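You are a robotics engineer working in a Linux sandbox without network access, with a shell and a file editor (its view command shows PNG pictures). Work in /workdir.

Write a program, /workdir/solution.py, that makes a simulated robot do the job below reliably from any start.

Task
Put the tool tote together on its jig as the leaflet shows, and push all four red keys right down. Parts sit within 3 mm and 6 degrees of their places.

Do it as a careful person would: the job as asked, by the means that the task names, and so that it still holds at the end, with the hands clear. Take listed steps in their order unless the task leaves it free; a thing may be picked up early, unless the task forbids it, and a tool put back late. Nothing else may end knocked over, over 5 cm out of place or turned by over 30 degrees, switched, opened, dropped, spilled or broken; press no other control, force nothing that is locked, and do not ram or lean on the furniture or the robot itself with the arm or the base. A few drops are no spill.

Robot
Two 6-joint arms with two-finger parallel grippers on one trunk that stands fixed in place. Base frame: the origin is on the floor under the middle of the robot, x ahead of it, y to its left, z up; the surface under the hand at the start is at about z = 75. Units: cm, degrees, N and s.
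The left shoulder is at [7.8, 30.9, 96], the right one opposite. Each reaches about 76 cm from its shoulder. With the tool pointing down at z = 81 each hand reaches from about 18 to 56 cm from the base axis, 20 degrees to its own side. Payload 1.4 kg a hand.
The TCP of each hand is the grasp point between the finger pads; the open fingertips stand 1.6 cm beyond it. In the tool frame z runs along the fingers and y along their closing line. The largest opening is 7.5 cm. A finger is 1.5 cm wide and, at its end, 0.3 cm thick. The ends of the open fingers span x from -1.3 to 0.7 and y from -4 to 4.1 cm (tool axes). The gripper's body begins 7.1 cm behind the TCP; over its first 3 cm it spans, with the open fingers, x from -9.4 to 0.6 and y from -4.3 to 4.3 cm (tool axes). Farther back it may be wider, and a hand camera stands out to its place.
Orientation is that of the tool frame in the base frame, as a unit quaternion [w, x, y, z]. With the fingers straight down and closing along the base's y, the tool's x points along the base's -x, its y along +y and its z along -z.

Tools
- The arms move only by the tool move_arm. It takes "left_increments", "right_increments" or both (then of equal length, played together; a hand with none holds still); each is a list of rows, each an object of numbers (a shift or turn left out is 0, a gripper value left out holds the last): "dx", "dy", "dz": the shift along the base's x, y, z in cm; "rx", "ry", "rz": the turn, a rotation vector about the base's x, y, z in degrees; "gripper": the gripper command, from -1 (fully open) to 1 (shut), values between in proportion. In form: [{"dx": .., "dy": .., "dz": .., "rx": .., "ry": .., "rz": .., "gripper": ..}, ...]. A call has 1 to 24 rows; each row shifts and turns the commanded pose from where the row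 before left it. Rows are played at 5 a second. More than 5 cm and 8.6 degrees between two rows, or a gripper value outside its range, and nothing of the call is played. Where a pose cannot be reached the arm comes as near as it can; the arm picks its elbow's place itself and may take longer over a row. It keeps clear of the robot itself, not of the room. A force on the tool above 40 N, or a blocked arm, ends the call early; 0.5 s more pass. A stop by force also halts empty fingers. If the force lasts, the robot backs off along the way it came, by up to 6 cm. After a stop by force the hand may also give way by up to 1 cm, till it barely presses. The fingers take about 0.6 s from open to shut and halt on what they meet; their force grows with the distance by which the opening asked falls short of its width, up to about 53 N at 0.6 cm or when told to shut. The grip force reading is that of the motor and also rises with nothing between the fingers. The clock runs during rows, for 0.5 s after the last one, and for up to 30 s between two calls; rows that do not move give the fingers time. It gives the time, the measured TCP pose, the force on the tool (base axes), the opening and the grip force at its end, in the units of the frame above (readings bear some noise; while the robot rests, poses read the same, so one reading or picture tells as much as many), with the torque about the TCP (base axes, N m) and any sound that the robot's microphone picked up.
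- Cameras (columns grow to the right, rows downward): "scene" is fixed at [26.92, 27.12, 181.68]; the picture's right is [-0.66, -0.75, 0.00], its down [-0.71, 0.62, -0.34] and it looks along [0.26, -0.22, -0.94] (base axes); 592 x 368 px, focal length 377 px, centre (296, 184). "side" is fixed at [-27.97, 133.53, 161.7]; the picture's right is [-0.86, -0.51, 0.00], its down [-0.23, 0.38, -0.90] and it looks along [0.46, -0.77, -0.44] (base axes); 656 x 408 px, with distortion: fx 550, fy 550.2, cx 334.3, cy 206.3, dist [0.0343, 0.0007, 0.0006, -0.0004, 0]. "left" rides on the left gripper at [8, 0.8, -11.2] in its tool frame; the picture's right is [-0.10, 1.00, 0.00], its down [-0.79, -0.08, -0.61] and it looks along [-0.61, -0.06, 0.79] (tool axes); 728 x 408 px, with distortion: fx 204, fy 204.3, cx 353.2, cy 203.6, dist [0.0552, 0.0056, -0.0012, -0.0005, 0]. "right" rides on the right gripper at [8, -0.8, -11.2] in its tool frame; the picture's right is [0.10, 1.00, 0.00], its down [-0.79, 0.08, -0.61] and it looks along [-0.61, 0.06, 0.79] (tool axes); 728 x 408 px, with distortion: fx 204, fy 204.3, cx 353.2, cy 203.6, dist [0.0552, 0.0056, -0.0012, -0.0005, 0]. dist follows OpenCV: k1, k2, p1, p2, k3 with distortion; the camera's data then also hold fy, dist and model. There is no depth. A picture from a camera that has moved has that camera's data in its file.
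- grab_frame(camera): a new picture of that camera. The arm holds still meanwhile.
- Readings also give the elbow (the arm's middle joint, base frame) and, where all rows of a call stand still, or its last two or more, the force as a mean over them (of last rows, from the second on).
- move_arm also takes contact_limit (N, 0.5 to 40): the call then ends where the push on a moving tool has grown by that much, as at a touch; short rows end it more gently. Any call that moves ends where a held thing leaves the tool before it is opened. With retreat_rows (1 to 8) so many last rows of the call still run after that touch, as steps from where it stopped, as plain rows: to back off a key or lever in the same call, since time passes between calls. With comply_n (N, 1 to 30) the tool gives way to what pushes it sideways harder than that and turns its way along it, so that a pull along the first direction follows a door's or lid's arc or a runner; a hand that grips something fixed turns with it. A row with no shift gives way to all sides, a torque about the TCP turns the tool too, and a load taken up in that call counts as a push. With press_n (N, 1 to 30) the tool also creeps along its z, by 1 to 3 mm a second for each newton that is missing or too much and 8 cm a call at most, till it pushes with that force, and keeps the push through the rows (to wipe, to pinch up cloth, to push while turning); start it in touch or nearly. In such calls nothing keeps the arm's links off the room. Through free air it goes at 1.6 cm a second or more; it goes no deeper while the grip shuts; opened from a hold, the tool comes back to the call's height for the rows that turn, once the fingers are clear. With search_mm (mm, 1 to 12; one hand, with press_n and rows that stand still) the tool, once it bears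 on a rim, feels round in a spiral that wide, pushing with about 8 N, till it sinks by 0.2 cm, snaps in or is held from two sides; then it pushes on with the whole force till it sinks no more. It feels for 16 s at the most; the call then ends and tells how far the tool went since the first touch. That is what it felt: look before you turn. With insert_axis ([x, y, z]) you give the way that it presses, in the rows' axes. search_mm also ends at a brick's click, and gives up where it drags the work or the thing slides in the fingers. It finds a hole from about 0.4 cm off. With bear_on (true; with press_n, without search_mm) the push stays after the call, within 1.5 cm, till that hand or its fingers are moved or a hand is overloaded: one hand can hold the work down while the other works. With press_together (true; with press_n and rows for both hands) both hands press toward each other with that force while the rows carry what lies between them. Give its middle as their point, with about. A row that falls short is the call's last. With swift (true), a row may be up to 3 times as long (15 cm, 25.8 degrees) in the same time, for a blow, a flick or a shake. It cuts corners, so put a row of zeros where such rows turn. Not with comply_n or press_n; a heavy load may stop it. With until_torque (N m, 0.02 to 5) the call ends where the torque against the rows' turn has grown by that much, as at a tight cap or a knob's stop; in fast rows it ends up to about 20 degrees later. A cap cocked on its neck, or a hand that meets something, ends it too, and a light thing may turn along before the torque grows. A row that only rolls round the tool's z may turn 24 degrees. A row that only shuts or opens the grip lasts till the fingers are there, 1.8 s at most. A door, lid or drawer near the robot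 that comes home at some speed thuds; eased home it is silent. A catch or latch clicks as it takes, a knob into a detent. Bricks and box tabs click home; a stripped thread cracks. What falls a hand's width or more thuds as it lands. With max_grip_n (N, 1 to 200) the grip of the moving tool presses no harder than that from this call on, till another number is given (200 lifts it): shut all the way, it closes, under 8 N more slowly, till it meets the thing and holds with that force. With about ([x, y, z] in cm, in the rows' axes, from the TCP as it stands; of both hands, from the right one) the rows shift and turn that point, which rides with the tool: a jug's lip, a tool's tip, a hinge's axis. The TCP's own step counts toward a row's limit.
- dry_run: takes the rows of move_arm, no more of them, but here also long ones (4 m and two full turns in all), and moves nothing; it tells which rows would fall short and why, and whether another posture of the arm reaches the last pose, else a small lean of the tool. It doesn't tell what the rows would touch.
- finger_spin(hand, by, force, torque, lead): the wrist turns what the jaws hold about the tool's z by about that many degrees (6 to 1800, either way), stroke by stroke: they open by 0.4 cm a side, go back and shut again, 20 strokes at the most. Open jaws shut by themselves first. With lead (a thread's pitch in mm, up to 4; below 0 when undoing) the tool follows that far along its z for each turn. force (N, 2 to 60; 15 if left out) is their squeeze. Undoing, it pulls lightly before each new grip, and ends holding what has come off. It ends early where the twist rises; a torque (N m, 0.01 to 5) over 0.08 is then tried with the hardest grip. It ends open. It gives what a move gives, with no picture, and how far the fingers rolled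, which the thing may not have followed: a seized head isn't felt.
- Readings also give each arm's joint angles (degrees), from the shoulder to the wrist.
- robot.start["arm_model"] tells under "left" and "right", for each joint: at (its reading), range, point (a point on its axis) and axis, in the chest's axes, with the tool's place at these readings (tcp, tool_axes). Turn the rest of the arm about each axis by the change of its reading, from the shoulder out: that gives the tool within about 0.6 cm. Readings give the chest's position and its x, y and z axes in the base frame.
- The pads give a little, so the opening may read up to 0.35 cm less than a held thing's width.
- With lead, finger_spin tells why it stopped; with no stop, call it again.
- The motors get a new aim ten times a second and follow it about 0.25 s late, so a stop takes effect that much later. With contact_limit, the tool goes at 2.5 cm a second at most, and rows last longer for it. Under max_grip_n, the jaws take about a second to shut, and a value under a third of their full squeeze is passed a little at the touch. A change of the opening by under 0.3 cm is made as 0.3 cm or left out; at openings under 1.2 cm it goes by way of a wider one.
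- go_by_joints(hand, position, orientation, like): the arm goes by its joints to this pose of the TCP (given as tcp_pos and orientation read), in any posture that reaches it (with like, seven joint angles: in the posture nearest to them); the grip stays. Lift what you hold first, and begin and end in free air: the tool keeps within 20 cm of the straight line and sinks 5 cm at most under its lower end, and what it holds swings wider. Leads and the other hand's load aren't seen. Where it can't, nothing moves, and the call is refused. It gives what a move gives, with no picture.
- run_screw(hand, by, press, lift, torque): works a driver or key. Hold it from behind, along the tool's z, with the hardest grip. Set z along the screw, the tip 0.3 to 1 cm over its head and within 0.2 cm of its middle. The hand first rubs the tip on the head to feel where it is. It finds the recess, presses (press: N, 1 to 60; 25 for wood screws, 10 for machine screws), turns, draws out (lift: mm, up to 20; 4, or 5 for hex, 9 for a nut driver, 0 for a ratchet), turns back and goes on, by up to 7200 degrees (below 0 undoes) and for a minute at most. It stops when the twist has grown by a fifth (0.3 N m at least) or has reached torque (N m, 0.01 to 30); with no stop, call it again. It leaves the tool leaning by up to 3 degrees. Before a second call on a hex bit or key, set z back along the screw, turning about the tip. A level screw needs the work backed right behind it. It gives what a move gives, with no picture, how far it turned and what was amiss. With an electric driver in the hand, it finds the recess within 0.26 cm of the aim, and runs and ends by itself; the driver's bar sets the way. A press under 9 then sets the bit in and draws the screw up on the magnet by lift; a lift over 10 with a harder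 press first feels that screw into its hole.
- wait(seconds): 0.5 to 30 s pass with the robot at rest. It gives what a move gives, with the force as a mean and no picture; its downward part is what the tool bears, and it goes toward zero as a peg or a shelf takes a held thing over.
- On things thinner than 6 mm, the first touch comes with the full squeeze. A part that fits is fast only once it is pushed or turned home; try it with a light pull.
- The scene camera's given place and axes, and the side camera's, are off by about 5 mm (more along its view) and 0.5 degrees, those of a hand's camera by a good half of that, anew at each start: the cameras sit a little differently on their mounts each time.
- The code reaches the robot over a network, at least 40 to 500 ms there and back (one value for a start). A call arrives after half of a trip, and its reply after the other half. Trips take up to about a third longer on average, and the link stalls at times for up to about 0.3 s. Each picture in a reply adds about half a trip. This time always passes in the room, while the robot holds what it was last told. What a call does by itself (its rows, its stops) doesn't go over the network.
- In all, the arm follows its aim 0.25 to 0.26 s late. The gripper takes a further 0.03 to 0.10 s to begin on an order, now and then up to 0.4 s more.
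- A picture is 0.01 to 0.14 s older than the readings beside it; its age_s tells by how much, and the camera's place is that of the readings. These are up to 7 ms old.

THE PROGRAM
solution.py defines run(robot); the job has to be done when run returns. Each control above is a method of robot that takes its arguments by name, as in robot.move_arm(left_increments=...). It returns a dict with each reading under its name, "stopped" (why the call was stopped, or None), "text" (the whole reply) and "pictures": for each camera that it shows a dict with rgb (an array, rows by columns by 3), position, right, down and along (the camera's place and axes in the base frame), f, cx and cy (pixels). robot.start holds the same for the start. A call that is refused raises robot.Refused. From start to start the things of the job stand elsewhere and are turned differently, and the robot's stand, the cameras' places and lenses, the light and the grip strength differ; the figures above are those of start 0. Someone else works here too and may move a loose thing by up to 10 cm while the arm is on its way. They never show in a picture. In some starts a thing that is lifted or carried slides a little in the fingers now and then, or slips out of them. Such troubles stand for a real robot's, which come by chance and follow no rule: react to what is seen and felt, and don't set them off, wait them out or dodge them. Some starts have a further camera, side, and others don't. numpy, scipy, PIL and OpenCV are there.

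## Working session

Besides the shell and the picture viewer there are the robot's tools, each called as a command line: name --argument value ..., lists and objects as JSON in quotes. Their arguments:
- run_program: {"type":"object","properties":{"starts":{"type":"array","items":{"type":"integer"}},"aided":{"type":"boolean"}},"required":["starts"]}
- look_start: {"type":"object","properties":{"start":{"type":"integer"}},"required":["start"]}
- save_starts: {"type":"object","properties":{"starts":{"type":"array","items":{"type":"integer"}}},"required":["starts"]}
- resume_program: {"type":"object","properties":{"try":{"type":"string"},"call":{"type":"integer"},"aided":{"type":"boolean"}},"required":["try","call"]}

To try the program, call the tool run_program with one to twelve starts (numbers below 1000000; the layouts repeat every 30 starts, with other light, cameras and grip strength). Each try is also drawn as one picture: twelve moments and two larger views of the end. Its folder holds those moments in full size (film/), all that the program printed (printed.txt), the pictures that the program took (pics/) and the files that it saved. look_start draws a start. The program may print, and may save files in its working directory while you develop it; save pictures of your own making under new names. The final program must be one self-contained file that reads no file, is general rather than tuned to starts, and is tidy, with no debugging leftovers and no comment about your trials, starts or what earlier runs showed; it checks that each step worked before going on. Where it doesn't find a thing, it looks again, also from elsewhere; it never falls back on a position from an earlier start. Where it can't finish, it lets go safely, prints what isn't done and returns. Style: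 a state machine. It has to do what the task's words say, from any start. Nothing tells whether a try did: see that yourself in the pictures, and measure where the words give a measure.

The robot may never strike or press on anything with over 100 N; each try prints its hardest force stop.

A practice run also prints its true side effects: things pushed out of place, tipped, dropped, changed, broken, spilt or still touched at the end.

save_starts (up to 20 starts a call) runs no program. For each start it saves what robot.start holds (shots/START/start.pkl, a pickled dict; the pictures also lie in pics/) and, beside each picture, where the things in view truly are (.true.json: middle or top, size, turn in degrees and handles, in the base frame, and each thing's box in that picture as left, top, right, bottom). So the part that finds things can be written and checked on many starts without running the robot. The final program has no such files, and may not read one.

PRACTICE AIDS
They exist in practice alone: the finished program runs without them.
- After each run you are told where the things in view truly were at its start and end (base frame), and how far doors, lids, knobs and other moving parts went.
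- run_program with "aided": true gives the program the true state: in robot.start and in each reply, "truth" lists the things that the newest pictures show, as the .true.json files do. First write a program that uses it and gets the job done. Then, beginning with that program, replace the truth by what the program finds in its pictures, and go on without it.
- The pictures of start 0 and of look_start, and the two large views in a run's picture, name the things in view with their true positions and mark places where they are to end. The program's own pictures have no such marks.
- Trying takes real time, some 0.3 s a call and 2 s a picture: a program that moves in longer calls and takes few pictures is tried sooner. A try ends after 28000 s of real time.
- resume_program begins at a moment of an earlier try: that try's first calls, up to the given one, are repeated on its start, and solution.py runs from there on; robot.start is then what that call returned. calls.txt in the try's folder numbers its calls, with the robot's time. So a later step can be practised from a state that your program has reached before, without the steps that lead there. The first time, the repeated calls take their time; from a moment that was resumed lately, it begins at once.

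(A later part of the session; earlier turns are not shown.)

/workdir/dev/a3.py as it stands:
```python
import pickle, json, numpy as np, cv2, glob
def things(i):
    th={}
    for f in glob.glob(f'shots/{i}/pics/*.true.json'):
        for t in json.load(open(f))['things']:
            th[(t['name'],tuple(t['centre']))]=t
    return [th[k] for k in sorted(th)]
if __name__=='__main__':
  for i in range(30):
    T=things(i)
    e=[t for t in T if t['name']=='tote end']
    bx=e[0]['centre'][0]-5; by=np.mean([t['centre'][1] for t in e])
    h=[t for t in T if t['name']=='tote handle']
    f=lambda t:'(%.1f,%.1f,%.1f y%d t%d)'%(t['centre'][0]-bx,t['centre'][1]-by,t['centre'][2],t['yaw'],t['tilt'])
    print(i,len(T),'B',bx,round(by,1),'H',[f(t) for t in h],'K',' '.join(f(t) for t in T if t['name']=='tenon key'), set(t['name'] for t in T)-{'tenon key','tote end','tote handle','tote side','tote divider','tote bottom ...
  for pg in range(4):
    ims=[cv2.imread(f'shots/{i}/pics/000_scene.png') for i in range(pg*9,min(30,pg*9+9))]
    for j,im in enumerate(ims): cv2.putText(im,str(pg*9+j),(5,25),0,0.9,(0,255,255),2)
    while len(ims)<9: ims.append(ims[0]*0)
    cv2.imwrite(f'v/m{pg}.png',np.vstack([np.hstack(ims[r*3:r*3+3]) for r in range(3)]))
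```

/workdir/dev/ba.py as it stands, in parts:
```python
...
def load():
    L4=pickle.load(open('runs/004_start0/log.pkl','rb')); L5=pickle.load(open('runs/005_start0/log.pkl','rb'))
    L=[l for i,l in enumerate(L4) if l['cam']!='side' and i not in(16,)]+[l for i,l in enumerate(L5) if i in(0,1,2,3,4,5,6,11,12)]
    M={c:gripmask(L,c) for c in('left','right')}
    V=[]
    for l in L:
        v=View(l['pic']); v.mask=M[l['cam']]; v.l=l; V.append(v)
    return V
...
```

```bash
cd /workdir/dev; cat kin.py arm.py geo.py
```

```text
import numpy as np, pickle
from scipy.spatial.transform import Rotation as Ro
def q2R(q): return Ro.from_quat([q[1],q[2],q[3],q[0]]).as_matrix()
def R2q(R):
    q=Ro.from_matrix(R).as_quat(); return [float(q[3]),float(q[0]),float(q[1]),float(q[2])]
def rot(ax,d): return Ro.from_euler(ax,d,degrees=True).as_matrix()
def rv(v):
    t=np.linalg.norm(v)
    if t<1e-12: return np.eye(3)
    k=v/t; K=np.array([[0,-k[2],k[1]],[k[2],0,-k[0]],[-k[1],k[0],0]])
    return np.eye(3)+np.sin(t)*K+(1-np.cos(t))*K@K
def lg(R): return Ro.from_matrix(R).as_rotvec()
D=np.diag([-1.,1,-1])
def ori(az,lean,roll=0): return rot('z',az)@rot('y',-lean)@D@rot('z',roll)
class Kin:
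    def __init__(s,start,h):
        m=start['arm_model'][h]; I=[0,1,3,4,5,6]
        c=np.array(start['chest position'])
        s.at=np.radians(np.array(m['at'])[I]); s.rng=np.radians(np.array(m['range'])[I])
        s.pt=np.array(m['point'])[I]+c; s.ax=np.array(m['axis'])[I]; s.ax/=np.linalg.norm(s.ax,axis=1)[:,None]
        s.p0=np.array(start[h+'_tcp_pos']); s.R0=q2R(start[h+'_orientation'])
    def fk(s,q,full=False):
        R=np.eye(3); t=np.zeros(3); P=[];A=[]
        for i in range(6):
            P.append(R@s.pt[i]+t); A.append(R@s.ax[i])
            Ri=rv(s.ax[i]*(q[i]-s.at[i])); t=t+R@(s.pt[i]-Ri@s.pt[i]); R=R@Ri
        p=R@s.p0+t
        if full: return p,R@s.R0,np.array(P),np.array(A)
        return p,R@s.R0
    def ik(s,p,R,q0=None,it=60):
        q=(s.at if q0 is None else q0).copy()
        for _ in range(it):
            pp,RR,P,A=s.fk(q,True)
            e=np.r_[p-pp,20*lg(R@RR.T)]
            if np.linalg.norm(e)<1e-3: break
            J=np.vstack([np.cross(A,pp-P).T,20*A.T])
            dq=np.linalg.solve(J.T@J+0.3*np.eye(6),J.T@e)
            dq*=min(1,0.4/np.abs(dq).max())
            q=np.clip(q+dq,s.rng[:,0],s.rng[:,1])
        return q,np.linalg.norm(e)
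    def best(s,p,R):
        p=np.array(p,float); b=None
        az=np.arctan2(p[1]-s.pt[0][1],p[0]-s.pt[0][0])
        sg=s.ax[0][2]
        for r in (0,1.5,-1.5):
          for j5 in (1.57,0.6,2.5):
            q0=np.array([az*sg,0.5,1.2,0.5,j5,r])
            q,e=s.ik(p,R,q0,40)
            if e<0.05: return q,e
            if b is None or e<b[1]: b=(q,e)
        return b
from geo import *
class Chain:
    def __init__(s,start,h):
        k=Kin(start,h); s.k=k; s.rng=k.rng; s.at=k.at
        # wrist point: where roll axis meets the yaw axis
        t=np.linalg.lstsq(np.c_[k.ax[4],-k.ax[5]],k.pt[5]-k.pt[4],rcond=None)[0]
        W=k.pt[5]+t[1]*k.ax[5]; s.W=(W-k.p0)@k.R0
        s.base=k.pt[0][:2]; s.r0=np.linalg.norm(k.pt[1][:2]-s.base); s.z0=k.pt[1][2]
        s.l1=np.linalg.norm(k.pt[2]-k.pt[1]); s.l2=np.linalg.norm(k.pt[3]-k.pt[2]); s.l3=np.linalg.norm(W-k.pt[3])
        s.sg=np.ones(6); s.off=np.zeros(6); a0=s.angles(pose(k.R0,k.p0)[None])[0][0]
        for i in range(6):
            q=k.at.copy(); q[i]+=.01; p,R=k.fk(q); s.sg[i]=np.sign(s.angles(pose(R,p)[None])[0][0][i]-a0[i])
        s.off=k.at-s.sg*a0
    def angles(s,T):
        R=T[:,:3,:3]; W=T[:,:3,3]+R@s.W; z=R[:,:,2]; x=R[:,:,0]
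        d=W[:,:2]-s.base; r=np.linalg.norm(d,axis=1); e=np.c_[d/r[:,None],0*r]; n=np.c_[-e[:,1],e[:,0],0*r]
        pitch=np.arctan2((z*e).sum(1),-z[:,2]); yaw=np.arcsin(np.clip((z*n).sum(1),-1,1))
        a=r-s.l3*np.sin(pitch)-s.r0; b=W[:,2]+s.l3*np.cos(pitch)-s.z0; D_=np.hypot(a,b)
        c=(D_**2-s.l1**2-s.l2**2)/(2*s.l1*s.l2); bend=np.arccos(np.clip(c,-1,1))
        up=np.arctan2(a,b)-np.arctan2(s.l2*np.sin(bend),s.l1+s.l2*np.cos(bend))
        m=e*np.cos(pitch)[:,None]; m[:,2]=np.sin(pitch)
        roll=np.arctan2((np.cross(-m,x)*z).sum(1),-(m*x).sum(1))
        return np.c_[np.arctan2(d[:,1],d[:,0]),up,bend,np.pi-pitch-up-bend,yaw,roll],s.l1+s.l2-D_
    def ik(s,T):
        """joint angles and margin (1 = comfortable edge)"""
        a,spare=s.angles(T); q=s.off+s.sg*a
        lim=np.degrees(np.minimum(q-s.rng[:,0],s.rng[:,1]-q))
        return q,spare,lim
def hand_points(w):
    """points on the hand in the tool frame at opening w"""
    P=[]
    for z,x0,x1,t in [(1.6,-.4,.7,.3),(1.1,-.75,.7,.4),(.6,-1.1,.7,.55),(0,-1.5,.75,.7),(-.8,-2.1,.8,.9),(-1.6,-2.8,.8,1.1),(-2.4,-3.5,.85,1.35),(-3.2,-4.2,.9,1.65),(-4,-5.1,.9,2),(-4.6,-6,.9,2.3),(-5.1,-7.2,.9,2.5),(-5.5,-9.4,.9,2.5),(-6.2,-9.4,.8,2.5),(-7,-9.4,.6,2.5)]:
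        for x in np.linspace(x0,x1,int((x1-x0)/.9)+2):
            for y in (w/2,w/2+t): P+=[(x,y,z),(x,-y,z)]
    for z in(-6.2,-7.6,-9):
        for x in np.linspace(-9.4,.6,9):
            for y in np.linspace(-4.3,4.3,8):
                if z==-6.2 or abs(y)>4.2 or x<-9.3 or x>.5: P.append((x,y,z))
    for z in np.arange(-10,-20,-1.5):
        for a in np.arange(0,6.28,.52): P.append((-4.4+2.9*np.cos(a),2.9*np.sin(a),z))
    for t in np.linspace(0,1,7): P.append((-1.5+10*t,0,-13+.8*t))
    R=rot('y',-37.6)
    for d in itertools.product((-1.4,0,1.4),(-2.1,0,2.1),(-2.8,-1.4,0)): P.append(np.array([8,0,-11.2])+R@np.array(d))
    return np.array(P)
def clearance(X,bodies):
    c=np.full(len(X),9.)
    for sh,T in bodies:
        L=app(inv(T),X); k=(np.maximum(sh.lo-L,L-sh.hi).max(1)<3)
        if k.any(): c[k]=np.minimum(c[k],sh.depth(L[k]))
    return c
import numpy as np, cv2, itertools
from kin import *
def box(x0,x1,y0,y1,z0,z1):
    return np.array([[-1,0,0,-x0],[1,0,0,x1],[0,-1,0,-y0],[0,1,0,y1],[0,0,-1,-z0],[0,0,1,z1]],float)
def bevel(solid,axes,a,b,mirror=((1,1),)):
    """cut off what lies beyond the line a-b in the plane of two axes (side away from the solid's middle)"""
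    out=[solid]; mid=np.array([(solid[2*i+1,3]-solid[2*i,3])/2 for i in axes])
    for m in mirror:
        p,q=np.multiply(a,m),np.multiply(b,m)
        n=np.array([q[1]-p[1],p[0]-q[0]]); n=n/np.linalg.norm(n)
        if n@(mid-p)>0: n=-n
        row=np.zeros(4); row[list(axes)]=n; row[3]=n@p; out.append(row[None])
    return np.vstack(out)
BOTH=((1,1),(-1,1)); ALL=((1,1),(-1,1),(1,-1),(-1,-1))
def corners(s):
    idx=np.array(list(itertools.combinations(range(len(s)),3)))
    A=s[idx,:3]; ok=np.abs(np.linalg.det(A))>1e-6
    v=np.linalg.solve(A[ok],s[idx[ok],3][...,None])[...,0]
    return v[(v@s[:,:3].T<=s[:,3]+1e-7).all(1)]
def solidly(s):
    v=corners(s)
    return len(v)>3 and (s[:,3]-v.mean(0)@s[:,:3].T).min()>1e-3
def carve(solid,holes):
    pieces=[solid]
    for h in holes:
        new=[]
        for p in pieces:
            if not solidly(np.vstack([p,h])): new.append(p); continue
            for row in h:
                part=np.vstack([p,-row])
                if solidly(part): new.append(prune(part))
                p=np.vstack([p,row])
        pieces=new
    return pieces
def prune(s):
    v=np.unique(corners(s).round(7),axis=0)
    s=s[(np.abs(v@s[:,:3].T-s[:,3])<1e-6).sum(0)>=3]
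    return s[np.sort(np.unique(s.round(7),axis=0,return_index=True)[1])]
class Shape:
    def __init__(s,pieces,mat,step=0.25,edges=True):
        s.mat=mat; n=max(len(p) for p in pieces)
        s.pl=np.array([np.vstack([p]+[p[:1]]*(n-len(p))) for p in pieces])
        if not edges: return
        V=[corners(p) for p in pieces]; s.verts=np.unique(np.vstack(V).round(6),axis=0)
        s.lo,s.hi=s.verts.min(0),s.verts.max(0)
        P,T,L,I=[],[],[],[]
        for k,(p,v) in enumerate(zip(pieces,V)):
            on=np.abs(v@p[:,:3].T-p[:,3])<1e-6
            for i,j in itertools.combinations(range(len(p)),2):
                w=v[on[:,i]&on[:,j]]; d=np.cross(p[i,:3],p[j,:3])
                if len(w)<2 or np.linalg.norm(d)<1e-6: continue
                d/=np.linalg.norm(d); t=w@d; ln=t.max()-t.min()
                if ln<0.1: continue
                m=max(1,int(round(ln/step)))
                P.append(w[t.argmin()]+np.outer((np.arange(m)+.5)/m*ln,d)); T+=[d]*m; L+=[ln/m]*m; I+=[(k,i,j)]*m
        P,T,L,I=np.vstack(P),np.array(T),np.array(L),np.array(I)
        a=s.pl[I[:,0],I[:,1],:3]; b=np.cross(T,a); ang=(np.arange(72)+.5)*np.pi/36
        ring=P[:,None]+.01*(a[:,None]*np.cos(ang)[:,None]+b[:,None]*np.sin(ang)[:,None])
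        fill=(s.depth(ring.reshape(-1,3))<0).reshape(-1,72).sum(1)
        keep=(np.abs(fill-36)>1)&(fill<70)
        from scipy.spatial import cKDTree
        for i,j in cKDTree(P).query_pairs(step*.6):
            if keep[i] and keep[j] and abs(T[i]@T[j])>.999 and np.linalg.norm(np.cross(P[i]-P[j],T[i]))<1e-4: keep[j]=False
        s.P,s.T,s.L,s.I,s.fill=P[keep],T[keep],L[keep],I[keep],fill[keep]*5
    def depth(s,X):
        out=np.full(len(X),1e9)
        for p in s.pl: out=np.minimum(out,(X@p[:,:3].T-p[:,3]).max(1))
        return out
    def cast(s,o,d):
        """distance along rays from o and outward normal of the face met"""
        t=np.full(len(d),np.inf); N=np.zeros((len(d),3))
        with np.errstate(divide='ignore',invalid='ignore'):
            a,b=(s.lo-o)/d,(s.hi-o)/d
            near,far=np.minimum(a,b).max(1),np.maximum(a,b).min(1)
            k=np.nonzero((near<=far)&(far>0))[0]
            if not len(k): return t,N
            den=np.einsum('nk,pqk->npq',d[k],s.pl[:,:,:3],optimize=True); num=s.pl[:,:,3]-s.pl[:,:,:3]@o
            x=num/den
        ent=np.where(den<0,x,-np.inf); j=ent.argmax(2); tin=ent.max(2); tout=np.where(den>=0,x,np.inf).min(2)
        tin=np.where((tin<=tout)&(tin>0),tin,np.inf); p=tin.argmin(1); r=np.arange(len(k))
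        t[k]=tin[r,p]; N[k]=s.pl[p,j[r,p],:3]
        return t,N
def pose(R=None,p=(0,0,0)):
    T=np.eye(4); T[:3,3]=p
    if R is not None: T[:3,:3]=R
    return T
def inv(T): return pose(T[:3,:3].T,-T[:3,:3].T@T[:3,3])
def app(T,X): return X@T[:3,:3].T+T[:3,3]
class View:
    def __init__(s,pic):
        s.rgb=pic['rgb']; s.h,s.w=s.rgb.shape[:2]
        s.f=np.array([pic['f'],pic.get('fy',pic['f'])]); s.c=np.array([pic['cx'],pic['cy']])-0.5
        s.k=np.array(pic['dist']) if pic.get('dist') is not None else np.zeros(5)
        R=np.array([pic['right'],pic['down'],pic['along']]).T; u,_,vt=np.linalg.svd(R)
        s.read=pose(u@vt,pic['position']); s.T=s.read.copy()
        s.log=cv2.GaussianBlur(np.log(s.rgb.astype(np.float32)+12),(0,0),0.6)
    def warp(s,x):
        k1,k2,p1,p2,k3=s.k; a,b=x[...,0],x[...,1]; r=a*a+b*b; g=1+r*(k1+r*(k2+r*k3))
        return np.stack([a*g+2*p1*a*b+p2*(r+2*a*a),b*g+p1*(r+2*b*b)+2*p2*a*b],-1)
    def pix(s,C): return s.warp(C[...,:2]/np.maximum(C[...,2:],.05))*s.f+s.c
    def ray(s,u):
        y=(u-s.c)/s.f; x=y.copy()
        for _ in range(12): x=x+0.7*(y-s.warp(x))
        return np.concatenate([x,np.ones(x.shape[:-1]+(1,))],-1)
    def proj(s,X): return s.pix(app(inv(s.T),np.asarray(X,float)))
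def cast(bodies,o,d):
    t=np.full(len(d),np.inf); who=np.full(len(d),-1); N=np.zeros((len(d),3))
    for i,(sh,T) in enumerate(bodies):
        R=T[:3,:3]; ti,Ni=sh.cast((o-T[:3,3])@R,d@R); k=ti<t
        t[k]=ti[k]; who[k]=i; N[k]=Ni[k]@R.T
    return t,who,N
def visible(v,bodies,which=None,gap=3):
    out=[]
    Ci=inv(v.T)
    for i,(sh,T) in enumerate(bodies):
        if which is not None and i not in which: continue
        M=Ci@T; C=app(M,sh.P); u=v.pix(C); u2=v.pix(C+.01*sh.T@M[:3,:3].T)
        tn=(u2-u)*100; ln=np.linalg.norm(tn,axis=1)
        ok=(C[:,2]>1)&(u[:,0]>2)&(u[:,0]<v.w-3)&(u[:,1]>2)&(u[:,1]<v.h-3)&(ln>1e-3)
        if gap:
            c=np.floor(np.cumsum(np.minimum(ln*sh.L/gap,1)*ok)); ok&=np.diff(c,prepend=0)>0
        k=np.nonzero(ok)[0]
        out.append((np.full(len(k),i),k,app(T,sh.P[k]),u[k],tn[k]/ln[k,None]))
    b,k,X,u,tn=[np.concatenate(a) for a in zip(*out)]
    o=v.T[:3,3]; d=X-o; r=np.linalg.norm(d,axis=1)
    ok=cast(bodies,o,d/r[:,None])[0]>r-.03
    return b[ok],k[ok],X[ok],u[ok],np.c_[-tn[ok,1],tn[ok,0]]
```

```bash
cd /workdir/dev; cat edge.py model.py ba.py
```

```text
from geo import *
# colour features: (log R - log G, log G - log B, mean log)
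TONE=dict(blue=(-.10,-.06,-.35),pine=(.14,.33,.15),cherry=(.48,.36,-.35),red=(.72,.30,-.45),walnut=(.26,.20,-.6),white=(.03,.06,.55),black=(0,0,-1.0))
MIX=np.array([[1,0,1/3],[-1,1,1/3],[0,-1,1/3]],np.float32)
GAIN=np.array([2.,2.,1.])
def sample(img,u):
    sh=u.shape[:-1]; u=u.reshape(len(u),-1,2).astype(np.float32)
    return cv2.remap(img,u[...,0],u[...,1],cv2.INTER_LINEAR,borderMode=cv2.BORDER_REPLICATE).reshape(sh+img.shape[2:])
def expect(v,bodies,u,n):
    side=[]
    for sg in (-1,1):
        d=v.ray(u+sg*1.2*n)@v.T[:3,:3].T
        t,who,N=cast(bodies,v.T[:3,3],d)
        tone=np.array([TONE[b[0].mat] for b in bodies]+[(0,0,0)])[who]
        tone[:,2]+=.45*(N[:,2]-1)
        side.append((tone,who>=0,N))
    return side
def scores(v,bodies,u,n,R,step=.5):
    if not hasattr(v,'ft'): v.ft=cv2.GaussianBlur(v.rgb.astype(np.float32)+12,(0,0),.6)
    s=np.arange(-R-1,R+1+1e-6,step); tn=np.c_[n[:,1],-n[:,0]]
    pts=u[:,None]+s[None,:,None]*n[:,None]
    prof=sum(sample(v.ft,pts+a*tn[:,None]) for a in(-1.5,0,1.5))/3
    m=int(round(1/step)); level=cv2.GaussianBlur(prof,(0,1),3*m) if R>6 else prof.mean(1,keepdims=True)
    G=((prof[:,2*m:]-prof[:,:-2*m])/(level[:,m:-m] if R>6 else level))@MIX*GAIN; s=s[m:-m]
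    (a,ha,Na),(b,hb,Nb)=expect(v,bodies,u,n)
    E=(b-a)*GAIN; known=ha&hb
    ch=np.linalg.norm(E[:,:2],axis=1); mag=np.linalg.norm(G,axis=2)
    e2=E[:,:2]/np.maximum(ch,1e-6)[:,None]
    gc=np.einsum('nsk,nk->ns',G[...,:2],e2)
    diff=np.maximum(gc,0); diff=np.minimum(np.sqrt(diff**2+G[...,2]**2),2.5*diff)
    same=np.where((np.abs(E[:,2])>.25)[:,None],np.maximum(G[...,2]*np.sign(E[:,2:]),0),np.abs(G[...,2]))
    same=np.maximum(same-.5*np.linalg.norm(G[...,:2],axis=2),0)
    S=np.where((known&(ch>.15))[:,None],diff,np.where(known[:,None],same,mag))
    flat=known&(ch<=.15)&((Na*Nb).sum(1)>.98)&(np.abs(E[:,2])<.1)
    S[flat]*=.5
    if getattr(v,'mask',None) is not None: S*=sample(v.mask,pts[:,m:-m])<.01
    return s,S
def peaks(s,S,K=3,floor=.05):
    a,b,c=S[:,:-2],S[:,1:-1],S[:,2:]
    ok=(b>a)&(b>=c)&(b>floor)&(a>0)&(c>0); val=np.where(ok,b,0)
    off=s[1:-1]+(s[1]-s[0])*np.where(ok,.5*(a-c)/np.minimum(a-2*b+c,-1e-9),0)
    j=np.argsort(-val,axis=1)[:,:K]
    return np.take_along_axis(off,j,1),np.take_along_axis(val,j,1)
def nudge(T,x): return pose(rv(x[3:])@T[:3,:3],T[:3,3]+x[:3])
def apart(T,T0): return np.r_[T[:3,3]-T0[:3,3],lg(T[:3,:3]@T0[:3,:3].T)]
def slope(v,X,n):
    """pixel shift along n per shift of X"""
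    u=v.proj(X); return np.stack([((v.proj(X+.01*e)-u)*n).sum(1)*100 for e in np.eye(3)],1)
def choose(cur,off,val,sig):
    r=off-cur[:,None]; w=np.minimum(val,.35)/.35*(val/np.maximum(val[:,:1],1e-6))**.5/(1+(r/sig)**2)**2
    j=w.argmax(1); i=np.arange(len(j))
    return r[i,j],w[i,j]
from geo import *
PAR=dict(b_sh=10.0,b_tw=1.8,b_th=1.2,b_h0=11.4,b_h1=12.8,b_hw=.55,b_cx=.3,b_cy=.5,b_tz=.22,d_t1=.2,d_t2=.3,s_t2=.25,
 c_y0=5.1,c_y1=6.1,c_x=4.5,j_x=5.0,j_y=5.0,f_x0=5.6,f_x1=6.6,f_y=4.0,
 e_top=2.6,e_sh=9.4,e_g0=4.4,e_g1=5.55,e_gd=.5,e_gz=3.8,e_mw=1.9,e_m0=2.5,e_m1=3.9,e_hw=1.2,e_h0=11.1,e_h1=12.9,e_fw=4.0,e_fh=.8,
 s_g=3.3,s_gw=.48,s_gd=.4,s_c=.3,s_cz=.6,s_tc=.15,d_c=.3,d_cz=.6,
 h_h0=11.4,h_h1=12.8,h_hw=.55,h_c=.3,h_cl=.6,h_cz=.2,
 k_hl=2.2,k_sw=.5,k_st=.69,k_tz=1.4,k_tw=.2,k_tt=.35,k_tt2=.35,k_c=.3,k_tz2=1.4,
 r_x=1.4,r_y=9.1,r_z=3.1,r_hx=.6,r_hy=.78,r_cy=26.5,r_cx=-10.,
 l_x0=10.0,l_x1=13.0,l_y=10.0,l_cy=0.,
 eh_0=3.8,eh_1=5.8,eh_z=1.0,eh_t=1.25,dh_0=2.9,dh_1=3.8,dh_z=1.0,dh_t=.95,sh_0=6.0,sh_1=7.0,sh_z=1.0,sh_t=1.05)
class NS:
    def __init__(s,d): s.__dict__.update(d)
def pieces(P):
    p=NS(P); o={}
    z0=3.8-p.b_th
    ten=bevel(box(-p.b_tw,p.b_tw,-15,15,z0,3.8),(0,1),(p.b_tw-p.b_cx,15),(p.b_tw,15-p.b_cy),ALL)
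    ten=bevel(bevel(ten,(1,2),(15,3.8-p.b_tz),(15-p.b_cy,3.8),BOTH),(1,2),(15,z0+p.b_tz),(15-p.b_cy,z0),BOTH)
    o['bottom']=carve(ten,[box(-p.b_hw,p.b_hw,p.b_h0,p.b_h1,0,9),box(-p.b_hw,p.b_hw,-p.b_h1,-p.b_h0,0,9),box(-9,9,-p.b_sh,p.b_sh,0,9)])+[box(-5.5,5.5,-p.b_sh,p.b_sh,z0,3.8),box(-p.c_x,p.c_x,p.c_y0,p.c_y1,1.5,z0),box(-p.c_x,p.c_x,-p.c_y1,-p.c_y0,1.5,z0)]
    j=[box(-p.j_x,p.j_x,-p.j_y,p.j_y,0,z0),box(p.f_x0,p.f_x1,-p.f_y,p.f_y,0,3.3),box(-p.f_x1,-p.f_x0,-p.f_y,p.f_y,0,3.3)]
    j+=carve(box(p.r_cx-p.r_x,p.r_cx+p.r_x,p.r_cy-p.r_y,p.r_cy+p.r_y,0,p.r_z),[box(p.r_cx-p.r_hx,p.r_cx+p.r_hx,p.r_cy+y-p.r_hy,p.r_cy+y+p.r_hy,-1,9) for y in (-7.2,-2.4,2.4,7.2)])
    for cx,cy,t,a,b,z,t1 in [(5,22.2,.75,p.eh_0,p.eh_1,p.eh_z,p.eh_t),(5,-22.2,.75,p.eh_0,p.eh_1,p.eh_z,p.eh_t),(5,29,.45,p.dh_0,p.dh_1,p.dh_z,p.dh_t),(5,34.5,.45,p.dh_0,p.dh_1,p.dh_z,p.dh_t),(0,-30,.55,p.sh_0,p.sh_1,p.sh_z,p.sh_t),(0,-36,.55,p.sh_0,p.sh_1,p.sh_z,p.sh_t)]:
        for x0,x1 in ((a,b),(-b,-a)):
            for y0,y1 in ((t,t1),(-t1,-t)): j.append(box(cx+x0,cx+x1,cy+y0,cy+y1,0,z))
    o['jig']=j
    o['board']=[box(-20,15,-46,46,-1.1,0)]
    o['label']=[box(p.l_x0,p.l_x1,p.l_cy-p.l_y,p.l_cy+p.l_y,0,.02)]
    # end: x width, y thickness (grooves toward -y), z up from foot
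    e=bevel(box(-6.6,6.6,-.7,.7,0,14.6),(0,2),(p.e_top,14.6),(6.6,p.e_sh),BOTH)
    o['end']=carve(e,[box(p.e_g0,p.e_g1,-2,-.7+p.e_gd,p.e_gz,20),box(-p.e_g1,-p.e_g0,-2,-.7+p.e_gd,p.e_gz,20),box(-p.e_fw,p.e_fw,-2,2,-1,p.e_fh),box(-p.e_mw,p.e_mw,-2,2,p.e_m0,p.e_m1),box(-p.e_hw,p.e_hw,-2,2,p.e_h0,p.e_h1)])
    s=bevel(bevel(box(-10.45,10.45,-.5,.5,0,5),(0,2),(10.45-p.s_c,0),(10.45,p.s_cz),BOTH),(1,2),(.5-p.s_tc,5),(.5,5-p.s_t2))
    o['side']=carve(s,[box(g-p.s_gw,g+p.s_gw,-2,-.5+p.s_gd,-1,9) for g in(-p.s_g,p.s_g)])
    o['divider']=[bevel(bevel(box(-4.85,4.85,-.4,.4,0,4.8),(0,2),(4.85-p.d_c,0),(4.85,p.d_cz),BOTH),(0,2),(4.85-p.d_t1,4.8),(4.85,4.8-p.d_t2),BOTH)]
    h=bevel(bevel(box(-15,15,-1.1,1.1,-.8,.8),(0,1),(15,1.1-p.h_c),(15-p.h_cl,1.1),ALL),(0,2),(15,.8-p.h_cz),(15-p.h_cl,.8),ALL)
    o['handle']=carve(h,[box(p.h_h0,p.h_h1,-p.h_hw,p.h_hw,-2,2),box(-p.h_h1,-p.h_h0,-p.h_hw,p.h_hw,-2,2)])
    # key: x width, y thickness, z toward the head
    k=bevel(box(-p.k_sw,p.k_sw,-p.k_st,p.k_st,-2.6,2.6-p.k_hl),(0,2),(p.k_tw,-2.6),(p.k_sw,-2.6+p.k_tz),BOTH)
    k=bevel(bevel(k,(1,2),(p.k_tt,-2.6),(p.k_st,-2.6+p.k_tz2)),(1,2),(-p.k_tt2,-2.6),(-p.k_st,-2.6+p.k_tz2))
    o['key']=[k,bevel(box(-1.1,1.1,-.7,.7,2.6-p.k_hl,2.6),(1,2),(.7-p.k_c,2.6),(.7,2.6-p.k_c),BOTH)]
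    return o
MAT=dict(bottom='pine',jig='pine',board='blue',label='white',end='cherry',side='pine',divider='pine',handle='walnut',key='red')
def shapes(P,edges=True): return {k:Shape(v,MAT[k],step=.6 if k=='board' else .15 if k=='key' else .25,edges=edges) for k,v in pieces(P).items()}
def layout(T):
    """bodies (name, pose) in base frame from a truth list"""
    e=[t for t in T if t['name']=='tote end']
    B=np.array([e[0]['centre'][0]-5,np.mean([t['centre'][1] for t in e]),76.1]); J=pose(None,B)
    o=[(n,J.copy()) for n in('board','jig','label','bottom')]
    o+=[('end',J@pose(None,(5,22.2,0))),('end',J@pose(rot('z',180),(5,-22.2,0))),('side',J@pose(None,(0,-30,0))),('side',J@pose(rot('z',180),(0,-36,0))),('divider',J@pose(None,(5,29,0))),('divider',J@pose(None,(5,34.5,0)))]
    for t in T:
        if t['name']=='tote handle': o.append(('handle',pose(rot('z',t['yaw']),t['centre'])))
    for t in T:
        if t['name']=='tenon key': o.append(('key',pose(rot('z',t['yaw']+90)@rot('x',-90) if t['tilt']>45 else np.eye(3),t['centre'])))
    return o
def overlay(v,bodies,sc=2,flip=True,pts=None):
    im=cv2.resize((255*(v.rgb[:,:,::-1]/255.)**.75).astype(np.uint8),None,fx=sc,fy=sc,interpolation=cv2.INTER_CUBIC)
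    b,k,X,u,n=visible(v,bodies,gap=2)
    for x in ((u+.5)*sc-.5).round().astype(int): im[x[1],x[0]]=(0,255,0); 
    if sc>=2:
        for x in ((u+.5)*sc-.5).round().astype(int): im[x[1]:x[1]+2,x[0]:x[0]+2]=(0,255,0)
    return np.ascontiguousarray(im[::-1,::-1]) if flip else im
import sys,time,os; sys.path.insert(0,'dev')
from model import *
from edge import *
from a3 import things
import model
def gripmask(L,cam):
    A=np.array([l['pic']['rgb'] for l in L if l['cam']==cam]).astype(float)
    m=((np.percentile(A.max(3),85,axis=0)<85)&(np.percentile(np.ptp(A,axis=3),85,axis=0)<14)).astype(np.uint8)
    m=cv2.morphologyEx(m,cv2.MORPH_OPEN,np.ones((3,3))); m=cv2.morphologyEx(m,cv2.MORPH_CLOSE,np.ones((7,7)))
    return cv2.dilate(m,np.ones((7,7))).astype(np.float32)
def load():
    L4=pickle.load(open('runs/004_start0/log.pkl','rb')); L5=pickle.load(open('runs/005_start0/log.pkl','rb'))
    L=[l for i,l in enumerate(L4) if l['cam']!='side' and i not in(16,)]+[l for i,l in enumerate(L5) if i in(0,1,2,3,4,5,6,11,12)]
    M={c:gripmask(L,c) for c in('left','right')}
    V=[]
    for l in L:
        v=View(l['pic']); v.mask=M[l['cam']]; v.l=l; V.append(v)
    return V
def camfit(v,bod,sched=((24,8),(14,4),(8,2),(4,1),(3,.7))):
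    T0=v.read; W=np.diag([1/.5**2]*3+[1/.05**2]*3)*10
    for R,sig in sched:
        b,k,X,u,n=visible(v,bod); s,S=scores(v,bod,u,n,R,1 if R>6 else .5); off,val=peaks(s,S)
        for it in range(5):
            cur=((v.proj(X)-u)*n).sum(1); r,w=choose(cur,off,val,sig)
            g=slope(v,X,n); J=-np.c_[g,np.cross(X-v.T[:3,3],g)]; w=w/sig**2
            v.T=nudge(v.T,np.linalg.solve((J.T*w)@J+W,J.T@(w*r)-W@apart(v.T,T0)))
    return np.mean((np.abs(r)<1)[val[:,0]>0])
if __name__=='__main__':
    V=load(); S=shapes(PAR); lay=layout(things(0)); bod=[(S[n],T) for n,T in lay]
    for i,v in enumerate(V):
        t=time.time(); q=camfit(v,bod); e=apart(v.T,v.read)
        print(i,v.l['cam'],v.l['tag'],round(q,2),e[:3].round(2),np.degrees(e[3:]).round(1),'cam',np.degrees(e[3:]@v.T[:3,:3]).round(1),round(time.time()-t,2))
    pickle.dump((PAR,lay,[v.T for v in V]),open('dev/ba.pkl','wb'))
    ims=[overlay(V[i],bod,1) for i in (0,3,4,6,11,12,13,14)]
    cv2.imwrite('v/a.png',np.vstack([np.hstack(ims[i:i+2]) for i in range(0,8,2)]))
```

```bash
cd /workdir; OMP_NUM_THREADS=1 python -c "
import pickle,sys
sys.path.insert(0,'dev')
P,lay,Ts=pickle.load(open('dev/ba.pkl','rb'))
print({k:round(float(v),2) for k,v in P.items()})
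"; cat dev/ex.py dev/a3.py dev/a7.py dev/grip.py dev/zo.py dev/zoom.py dev/sheet.py; cat solution.py; ls shots/0 shots/0/pics; cat shots/0/pics/*scene.true.json | head -c 2500
```

```text
{'b_sh': 9.99, 'b_tw': 2.01, 'b_th': 1.37, 'b_h0': 11.3, 'b_h1': 12.89, 'b_hw': 0.51, 'b_cx': 0.22, 'b_cy': 0.3, 'b_tz': 0.2, 'd_t1': 0.15, 'd_t2': 0.26, 's_t2': 0.12, 'c_y0': 6.18, 'c_y1': 7.23, 'c_x': 4.69, 'j_x': 5.54, 'j_y': 5.94, 'f_x0': 5.65, 'f_x1': 6.57, 'f_y': 3.95, 'e_top': 2.58, 'e_sh': 9.0, 'e_g0': 4.49, 'e_g1': 5.55, 'e_gd': 0.5, 'e_gz': 3.73, 'e_mw': 2.05, 'e_m0': 2.36, 'e_m1': 3.84, 'e_hw': 1.15, 'e_h0': 11.37, 'e_h1': 13.09, 'e_fw': 3.64, 'e_fh': 1.01, 's_g': 3.49, 's_gw': 0.42, 's_gd': 0.39, 's_c': 0.16, 's_cz': 0.42, 's_tc': 0.05, 'd_c': 0.19, 'd_cz': 0.16, 'h_h0': 11.34, 'h_h1': 12.95, 'h_hw': 0.53, 'h_c': 0.25, 'h_cl': 0.46, 'h_cz': 0.22, 'k_hl': 2.38, 'k_sw': 0.5, 'k_st': 0.68, 'k_tz': 1.19, 'k_tw': 0.19, 'k_tt': 0.37, 'k_tt2': 0.38, 'k_c': 0.26, 'k_tz2': 1.21, 'r_x': 1.3, 'r_y': 8.99, 'r_z': 2.99, 'r_hx': 0.58, 'r_hy': 0.78, 'r_cy': 26.5, 'r_cx': -10.03, 'l_x0': 10.99, 'l_x1': 14.1, 'l_y': 10.02, 'l_cy': -0.01, 'eh_0': 4.23, 'eh_1': 6.18, 'eh_z': 1.37, 'eh_t': 1.23, 'dh_0': 2.93, 'dh_1': 4.06, 'dh_z': 0.98, 'dh_t': 0.94, 'sh_0': 5.45, 'sh_1': 6.68, 'sh_z': 1.05, 'sh_t': 1.14}
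import numpy as np, pickle, time
from kin import *
class Ex:
    V=False
    def __init__(s,robot):
        s.r=robot; st=robot.start; s.LOG=[]; s.last=st
        s.cmd={h:(np.array(st[h+'_tcp_pos']),q2R(st[h+'_orientation'])) for h in ('left','right')}
    def go(s,h,p,R,g=None,hold=2,step=3,**kw):
        p0,R0=s.cmd[h]; p=np.array(p,float)
        dp=p-p0; dr=np.degrees(lg(R@R0.T))
        n=int(max(1,np.ceil(np.linalg.norm(dp)/step),np.ceil(np.linalg.norm(dr)/7)))
        rows=[dict(zip(['dx','dy','dz','rx','ry','rz'],map(float,np.r_[dp,dr]/n))) for _ in range(n)]+[{} for _ in range(hold)]
        if g is not None: rows[0]['gripper']=g
        while rows:
            r=s.r.move_arm(**{h+'_increments':rows[:24]},**kw); rows=rows[24:]
        s.cmd[h]=(p,R); s.last=r
        if s.V: print(h,"cmd",p.round(2),'err',np.round(np.array(r[h+'_tcp_pos'])-p,2),np.round(np.degrees(lg(q2R(r[h+'_orientation'])@R.T)),1),r['stopped'],r[h+'_force'],r[h+'_width'],r['t'])
        return r
    def grab(s,c,tag=''):
        r=s.r.grab_frame(camera=c); s.LOG.append(dict(tag=tag,cam=c,pic=r['pictures'][c],read={k:v for k,v in s.last.items() if k not in('pictures',)},truth=r.get('truth'))); return r
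    def save(s): pickle.dump(s.LOG,open('log.pkl','wb'))
import pickle, json, numpy as np, cv2, glob
def things(i):
    th={}
    for f in glob.glob(f'shots/{i}/pics/*.true.json'):
        for t in json.load(open(f))['things']:
            th[(t['name'],tuple(t['centre']))]=t
    return [th[k] for k in sorted(th)]
if __name__=='__main__':
  for i in range(30):
    T=things(i)
    e=[t for t in T if t['name']=='tote end']
    bx=e[0]['centre'][0]-5; by=np.mean([t['centre'][1] for t in e])
    h=[t for t in T if t['name']=='tote handle']
    f=lambda t:'(%.1f,%.1f,%.1f y%d t%d)'%(t['centre'][0]-bx,t['centre'][1]-by,t['centre'][2],t['yaw'],t['tilt'])
    print(i,len(T),'B',bx,round(by,1),'H',[f(t) for t in h],'K',' '.join(f(t) for t in T if t['name']=='tenon key'), set(t['name'] for t in T)-{'tenon key','tote end','tote handle','tote side','tote divider','tote bottom','tool tote jig board'})
  for pg in range(4):
    ims=[cv2.imread(f'shots/{i}/pics/000_scene.png') for i in range(pg*9,min(30,pg*9+9))]
    for j,im in enumerate(ims): cv2.putText(im,str(pg*9+j),(5,25),0,0.9,(0,255,255),2)
    while len(ims)<9: ims.append(ims[0]*0)
    cv2.imwrite(f'v/m{pg}.png',np.vstack([np.hstack(ims[r*3:r*3+3]) for r in range(3)]))
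import sys; sys.path.insert(0,'dev')
from model import *; from arm import *
st=pickle.load(open('shots/0/start.pkl','rb')); C={h:Chain(st,h) for h in('left','right')}
c=C['left']; print(c.W,c.l1,c.l2,c.l3,c.sg,np.degrees(c.off))
for h in C:
  for q in ([7.9, 13.7, 81.1, 60.4, 93.1, 7.2],[-21,26,121,33,30,-91]):
    p,R=C[h].k.fk(np.radians(q)); print(np.degrees(C[h].ik(pose(R,p)[None])[0]).round(1))
P,_,_=pickle.load(open('dev/ba.pkl','rb')); S=shapes(P)
BS=[(51.5,-12),(51.5,-7),(51.5,-2),(51.5,3),(46.5,-2)]
tote=[(S['board'],pose()),(S['jig'],pose()),(S['bottom'],pose()),(S['end'],pose(None,(0,10.7,0))),(S['end'],pose(rot('z',180),(0,-10.7,0)))]+[(S['key'],pose(None,(0,y,4.0))) for y in(12.1,-12.1)]
def reach(h,Ts,B):
    J=pose(None,(*B,76.1)); q,sp,lim=C[h].ik(J@np.array(Ts)); return sp.min(),lim.min(),lim.min(0).argmin()
if __name__=='__main__':
  for x in (5,-5):
   for B in BS:
    res=[]
    for h in C:
     for az in (90,-90):
      for lean in range(-70,75,10):
       for yg in (-8,-6,-4,-2,0,2,4,6,8):
        R=ori(az,lean)
        sp,lim,j=reach(h,[pose(R,(x,yg,zb+4.2)) for zb in (12.3,7)],B)
        if sp<0.3 or lim<3: continue
        low=None
        for zb in np.arange(12,3.7,-1):
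            if clearance(app(pose(R,(x,yg,zb+4.2)),hand_points(2)),tote).min()<.4: break
            low=zb
        if low and low<=8: res.append((h[0],az,lean,yg,int(low),round(float(sp),1),int(lim)))
    res.sort(key=lambda r:(abs(r[3])*.5+r[4]-min(r[5],2)))
    print(x,B,len(res),[r for r in res if r[0]=='r'][:7],[r for r in res if r[0]=='l'][:2])
import sys; sys.path.insert(0,'dev')
from ba import *
L=pickle.load(open('runs/007_start0/log.pkl','rb'))
P,lay,_=pickle.load(open('dev/ba.pkl','rb')); S=shapes(P); bod=[(S[n],T) for n,T in lay]
ims=[]; out=[]
for i,(ax,off) in zip(range(0,12,2),[(0,2),(0,2),(0,4.5),(1,-2),(1,-2),(1,0)]):
    vr,vl=View(L[i]['pic']),View(L[i+1]['pic'])
    for v in (vr,vl):
        v.mask=cv2.dilate((cv2.blur(v.rgb.max(2),(3,3))<55).astype(np.float32),np.ones((3,3))); print(camfit(v,bod),np.degrees(apart(v.T,v.read)[3:]).round(1))
    rd=L[i]['read']; tool=vr.T@inv(vr.read)@pose(q2R(rd['right_orientation']),rd['right_tcp_pos'])
    out.append((vl.T,tool,rd['right_width'])); print(rd['right_width'],app(inv(tool),vl.T[:3,3]).round(1))
    sc=20; a,b=np.meshgrid(np.arange(-13*sc,13*sc)/sc,np.arange(-27*sc,4*sc)/sc)
    X=np.stack([a,a*0+off,b],-1) if ax==0 else np.stack([a*0+off,a,b],-1)
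    u=vl.proj(app(tool,X)).astype(np.float32); im=cv2.remap(vl.rgb[:,:,::-1].copy(),u[...,0],u[...,1],cv2.INTER_CUBIC)
    im=(255*np.clip(im/170.,0,1)**.6).astype(np.uint8)
    for x in range(-12,13,2):
        for z in range(-26,4,2): cv2.circle(im,((x+13)*sc,(z+27)*sc),3 if x==0 and z==0 else 1,(0,0,255) if x==0 or z==0 else (0,255,255),-1)
    ims.append(im)
pickle.dump(out,open('dev/grip.pkl','wb'))
cv2.imwrite('v/a.png',np.vstack([np.hstack(ims[:3]),np.hstack(ims[3:])]))
import sys; sys.path.insert(0,'dev')
from ba import *
V=load(); P,lay,Ts=pickle.load(open('dev/ba.pkl','rb')); S=shapes(P); bod=[(S[n],T) for n,T in lay]
W,H=520,400; ims=[]
for a in sys.argv[1:]:
    i,x,y,sc=[int(q) for q in a.split(',')]; v=V[i]; v.T=Ts[i]
    M=np.array([[-sc,0,W/2+sc*(727-x)],[0,-sc,H/2+sc*(407-y)]],float)
    im=cv2.warpAffine(np.ascontiguousarray((255*(v.rgb[:,:,::-1]/255.)**.6).astype(np.uint8)),M,(W,H),flags=cv2.INTER_CUBIC)
    u=visible(v,bod,gap=2)[3]@M[:,:2].T+M[:,2]
    for p in u.round().astype(int): cv2.circle(im,tuple(map(int,p)),1,(0,255,0),-1)
    cv2.putText(im,a,(5,15),0,0.5,(0,255,255),1); ims.append(im)
while len(ims)%3: ims.append(ims[0]*0)
cv2.imwrite('v/a.png',np.vstack([np.hstack(ims[i:i+3]) for i in range(0,len(ims),3)]))
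import sys,pickle,cv2,numpy as np
L=pickle.load(open(sys.argv[1]+'/log.pkl','rb'))
ims=[]
W,H=int(sys.argv[2]),int(sys.argv[3])
for a in sys.argv[4:]:
    i,x,y,sc=[int(v) for v in a.split(',')]
    im=L[i]['pic']['rgb'][:,:,::-1]
    if L[i]['cam'] in('left','right'): im=im[::-1,::-1]
    M=np.array([[sc,0,W/2-sc*x],[0,sc,H/2-sc*y]],float)
    im=cv2.warpAffine(np.ascontiguousarray(im),M,(W,H),flags=cv2.INTER_CUBIC)
    lo,hi=np.percentile(im,1),np.percentile(im,97); im=(255*np.clip((im-lo)/(hi-lo),0,1)**0.8).astype(np.uint8)
    cv2.putText(im,a,(5,15),0,0.5,(0,255,255),1); ims.append(im)
nc=max(1,1600//W)
while len(ims)%nc and len(ims)>nc: ims.append(ims[0]*0)
cv2.imwrite('v/a.png',np.vstack([np.hstack(ims[i:i+nc]) for i in range(0,len(ims),nc)]))
import sys,pickle,cv2,numpy as np
L=pickle.load(open(sys.argv[1]+'/log.pkl','rb'))
idx=[int(a) for a in sys.argv[2].split(',')]
sc=float(sys.argv[3]) if len(sys.argv)>3 else 1
nc=int(sys.argv[4]) if len(sys.argv)>4 else 2
ims=[]
for i in idx:
    im=L[i]['pic']['rgb'][:,:,::-1]
    if L[i]['cam'] in('left','right'): im=im[::-1,::-1]
    im=cv2.resize(np.ascontiguousarray(im),(int(728*sc),int(408*sc)),interpolation=cv2.INTER_CUBIC)
    cv2.putText(im,f"{i} {L[i]['tag']}",(5,15),0,0.5,(0,255,255),1); ims.append(im)
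while len(ims)%nc: ims.append(ims[0]*0)
cv2.imwrite('v/a.png',np.vstack([np.hstack(ims[i:i+nc]) for i in range(0,len(ims),nc)]))
import sys; sys.path.insert(0,'/workdir/dev')
from ex import *
from arm import *
def run(robot):
    e=Ex(robot); C=Chain(robot.start,'left'); out=[]
    T0=pose(ori(-40,35),(47,8,90)); q0=C.ik(T0[None])[0][0]
    def goq(q,hold=1):
        p,R=C.k.fk(q); r=e.go('left',p,R,hold=hold)
        qq=C.ik(pose(q2R(r['left_orientation']),r['left_tcp_pos'])[None])[0][0]
        out.append((q,qq,r['left_joint angles'],r['left_force'],r['t'])); return r
    e.go('left',[40,25,100],ori(-20,30)); goq(q0); e.grab('left')
    for d in [.2,.4,.6,.9,1.2,1.5,1.3,1.1,.9,.7,.5,.3,0,-.3,-.6,-1,-.5,0,.5]:
        goq(q0+np.radians(d)*np.array([1,1,1,1,1,1])*np.array([1,-1,1,1,1,1])); e.grab('left')
    pickle.dump(out,open('q.pkl','wb'))
    # stiffness: press closed fingers on the board
    for az,lean,p in [(-30,14,(38,-2)),(-90,50,(38,0))]:
        e.go('left',[*p,90],ori(az,lean),g=1); e.go('left',[*p,79],ori(az,lean))
        e.V=True
        for z in (78,77.5,77,76.5,76,75,74,73,72):
            r=e.go('left',[*p,z],ori(az,lean),hold=1)
            if r['stopped']: print([l for l in r['text'].split('\n') if not l.startswith(('left_','right_','chest'))]); break
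        e.grab('left'); e.V=False
        e.go('left',[*p,90],ori(az,lean))
    e.save()
shots/0:
pics
start.pkl

shots/0/pics:
000_left.json
000_left.png
000_left.true.json
000_right.json
000_right.png
000_right.true.json
000_scene.json
000_scene.png
000_scene.true.json
000_side.json
000_side.png
000_side.true.json
{"time_s": 0.0, "things": [{"name": "tote end", "centre": [56.5, -29.2, 83.4], "size": [1.4, 13.2, 14.6], "yaw": -90.0, "tilt": 0, "foot_top_z": [76.1, 90.7], "box": [354, 88, 393, 136]}, {"name": "tote handle", "centre": [50.5, 38.5, 76.9], "size": [30.0, 2.2, 1.6], "yaw": -172.0, "tilt": 0, "foot_top_z": [76.1, 77.7], "box": [165, 241, 248, 322]}, {"name": "tote end", "centre": [56.5, 15.2, 83.4], "size": [1.4, 13.2, 14.6], "yaw": 90.0, "tilt": 0, "foot_top_z": [76.1, 90.7], "box": [239, 181, 276, 228]}, {"name": "tenon key", "centre": [46.9, 28.2, 76.8], "size": [1.4, 2.2, 5.2], "yaw": -107.0, "tilt": 90, "foot_top_z": [76.1, 77.5], "box": [234, 260, 253, 273]}, {"name": "tote side", "centre": [51.5, -37.0, 78.6], "size": [20.9, 1.0, 5.0], "yaw": 0.0, "tilt": 0, "foot_top_z": [76.1, 81.1], "box": [377, 86, 408, 123]}, {"name": "tenon key", "centre": [45.8, 20.2, 76.8], "size": [1.4, 2.2, 5.2], "yaw": 57.0, "tilt": 90, "foot_top_z": [76.1, 77.5], "box": [260, 244, 279, 253]}, {"name": "tote side", "centre": [51.5, -43.0, 78.6], "size": [20.9, 1.0, 5.0], "yaw": 180.0, "tilt": 0, "foot_top_z": [76.1, 81.1], "box": [387, 76, 421, 107]}, {"name": "tenon key", "centre": [47.5, 14.7, 76.8], "size": [1.4, 2.2, 5.2], "yaw": -30.0, "tilt": 90, "foot_top_z": [76.1, 77.5], "box": [277, 222, 286, 241]}, {"name": "tote divider", "centre": [56.5, 22.0, 78.5], "size": [9.7, 0.8, 4.8], "yaw": 0.0, "tilt": 0, "foot_top_z": [76.1, 80.9], "box": [227, 207, 252, 238]}, {"name":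 "tenon key", "centre": [39.6, 7.3, 76.8], "size": [1.4, 2.2, 5.2], "yaw": 135.0, "tilt": 90, "foot_top_z": [76.1, 77.5], "box": [315, 226, 324, 245]}, {"name": "tote divider", "centre": [56.5, 27.5, 78.5], "size": [9.7, 0.8, 4.8], "yaw": 0.0, "tilt": 0, "foot_top_z": [76.1, 80.9], "box": [210, 220, 237, 251]}, {"name": "tote bottom", "centre": [51.5, -7.0, 78.7], "size": [30.0, 11.0, 2.3], "yaw": -90.0, "tilt": 0, "foot_top_z": [77.6, 79.9], "box": [286, 136, 371, 209]}, {"name": "tool tote jig board", "centre": [49.0, -7.0, 77.2], "size": [92.0, 35.0, 4.4], "yaw": -90.0, "tilt": 0, "foot_top_z": [75.0, 79.4], "box": [171, 60, 454, 339]}]}
```

View /workdir/start0/pics/000_scene.png

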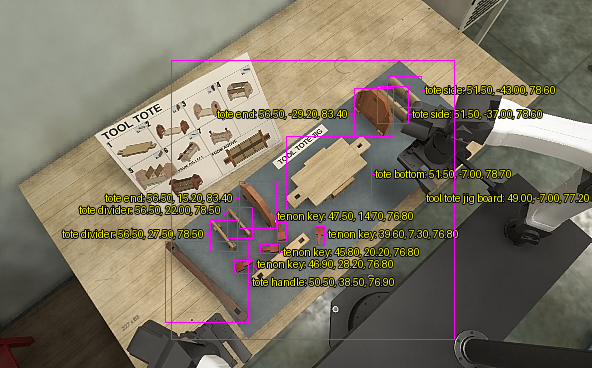

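View /workdir/start0/pics/000_side.png

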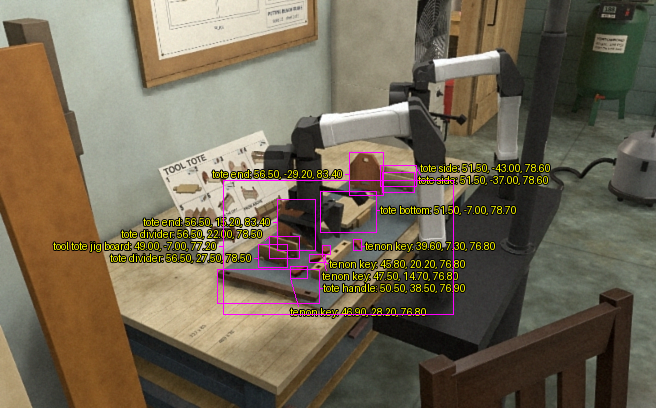

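```bash
cd /workdir; python -c "
import pickle
for r in ('004','005','006','007'):
    L=pickle.load(open(f'runs/{r}_start0/log.pkl','rb')); print(r,[(i,l['cam'],l['tag']) for i,l in enumerate(L)])
"; python dev/sheet.py runs/004_start0 0,3,4,6,11,12 1 2
```

```text
004 [(0, 'left', '[44, 20, 86] 0 20'), (1, 'side', ''), (2, 'left', '[42, 7, 81] -20 10'), (3, 'side', ''), (4, 'left', '[50, 3, 84] -45 30'), (5, 'side', ''), (6, 'left', '[46, -2, 83] -10 45'), (7, 'side', ''), (8, 'left', '[54, 25, 86] -70 40'), (9, 'side', ''), (10, 'left', '[54, 24, 85] 0 30'), (11, 'side', ''), (12, 'left', '[48, 36, 82] 0 15'), (13, 'side', ''), (14, 'left', '[53, -14, 86] -65 55'), (15, 'side', ''), (16, 'left', '[70, 26, 96] -5 60'), (17, 'side', ''), (18, 'left', '[30, 43, 98] 0 0'), (19, 'side', ''), (20, 'right', '[53, 6, 88] 65 50'), (21, 'side', ''), (22, 'right', '[51, -7, 86] 20 30'), (23, 'side', ''), (24, 'right', '[50, -17, 84] 10 25'), (25, 'side', ''), (26, 'right', '[51, -40, 86] 0 25'), (27, 'side', ''), (28, 'right', '[45, -39, 85] -50 30'), (29, 'side', ''), (30, 'right', '[52, -24, 92] -30 35'), (31, 'side', ''), (32, 'right', '[46, -14, 82.5] 20 48'), (33, 'side', '')]
005 [(0, 'left', '[33, 7.3, 80.5] 0 58'), (1, 'left', '[35, 11, 80.5] -45 58'), (2, 'left', '[40, 14, 82.5] -80 55'), (3, 'left', '[47, 9, 83] -25 55'), (4, 'left', '[31, 36, 81] 0 60'), (5, 'left', '[36, 43, 81] -70 60'), (6, 'left', '[47, 25, 82.5] 5 60'), (7, 'left', '[40, 29, 83] 5 55'), (8, 'left', '[36, 20, 84] 0 45'), (9, 'right', '[38, 1, 80.5] 70 60'), (10, 'right', '[35, 3, 80.5] 40 60'), (11, 'right', '[43, -40, 85] 0 50'), (12, 'right', '[37, -40, 81] 0 65'), (13, 'right', '[45, -22, 83] 15 55'), (14, 'right', '[38, -8, 80.5] 15 65')]
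006 [(0, 'right', 'side open'), (1, 'left', 'side open'), (2, 'right', 'side shut'), (3, 'left', 'side shut'), (4, 'right', 'half'), (5, 'left', 'half'), (6, 'right', 'half oblique'), (7, 'left', 'half oblique'), (8, 'right', 'half far'), (9, 'left', 'half far'), (10, 'right', 'front open'), (11, 'left', 'front open'), (12, 'right', 'front 1.5'), (13, 'left', 'front 1.5'), (14, 'right', 'below 1.5'), (15, 'left', 'below 1.5'), (16, 'right', 'side 1.5'), (17, 'left', 'side 1.5')]
007 [(0, 'right', 'side'), (1, 'left', 'side'), (2, 'right', 'side close'), (3, 'left', 'side close'), (4, 'right', 'side open'), (5, 'left', 'side open'), (6, 'right', 'front'), (7, 'left', 'front'), (8, 'right', 'front open'), (9, 'left', 'front open'), (10, 'right', 'back'), (11, 'left', 'back')]
```

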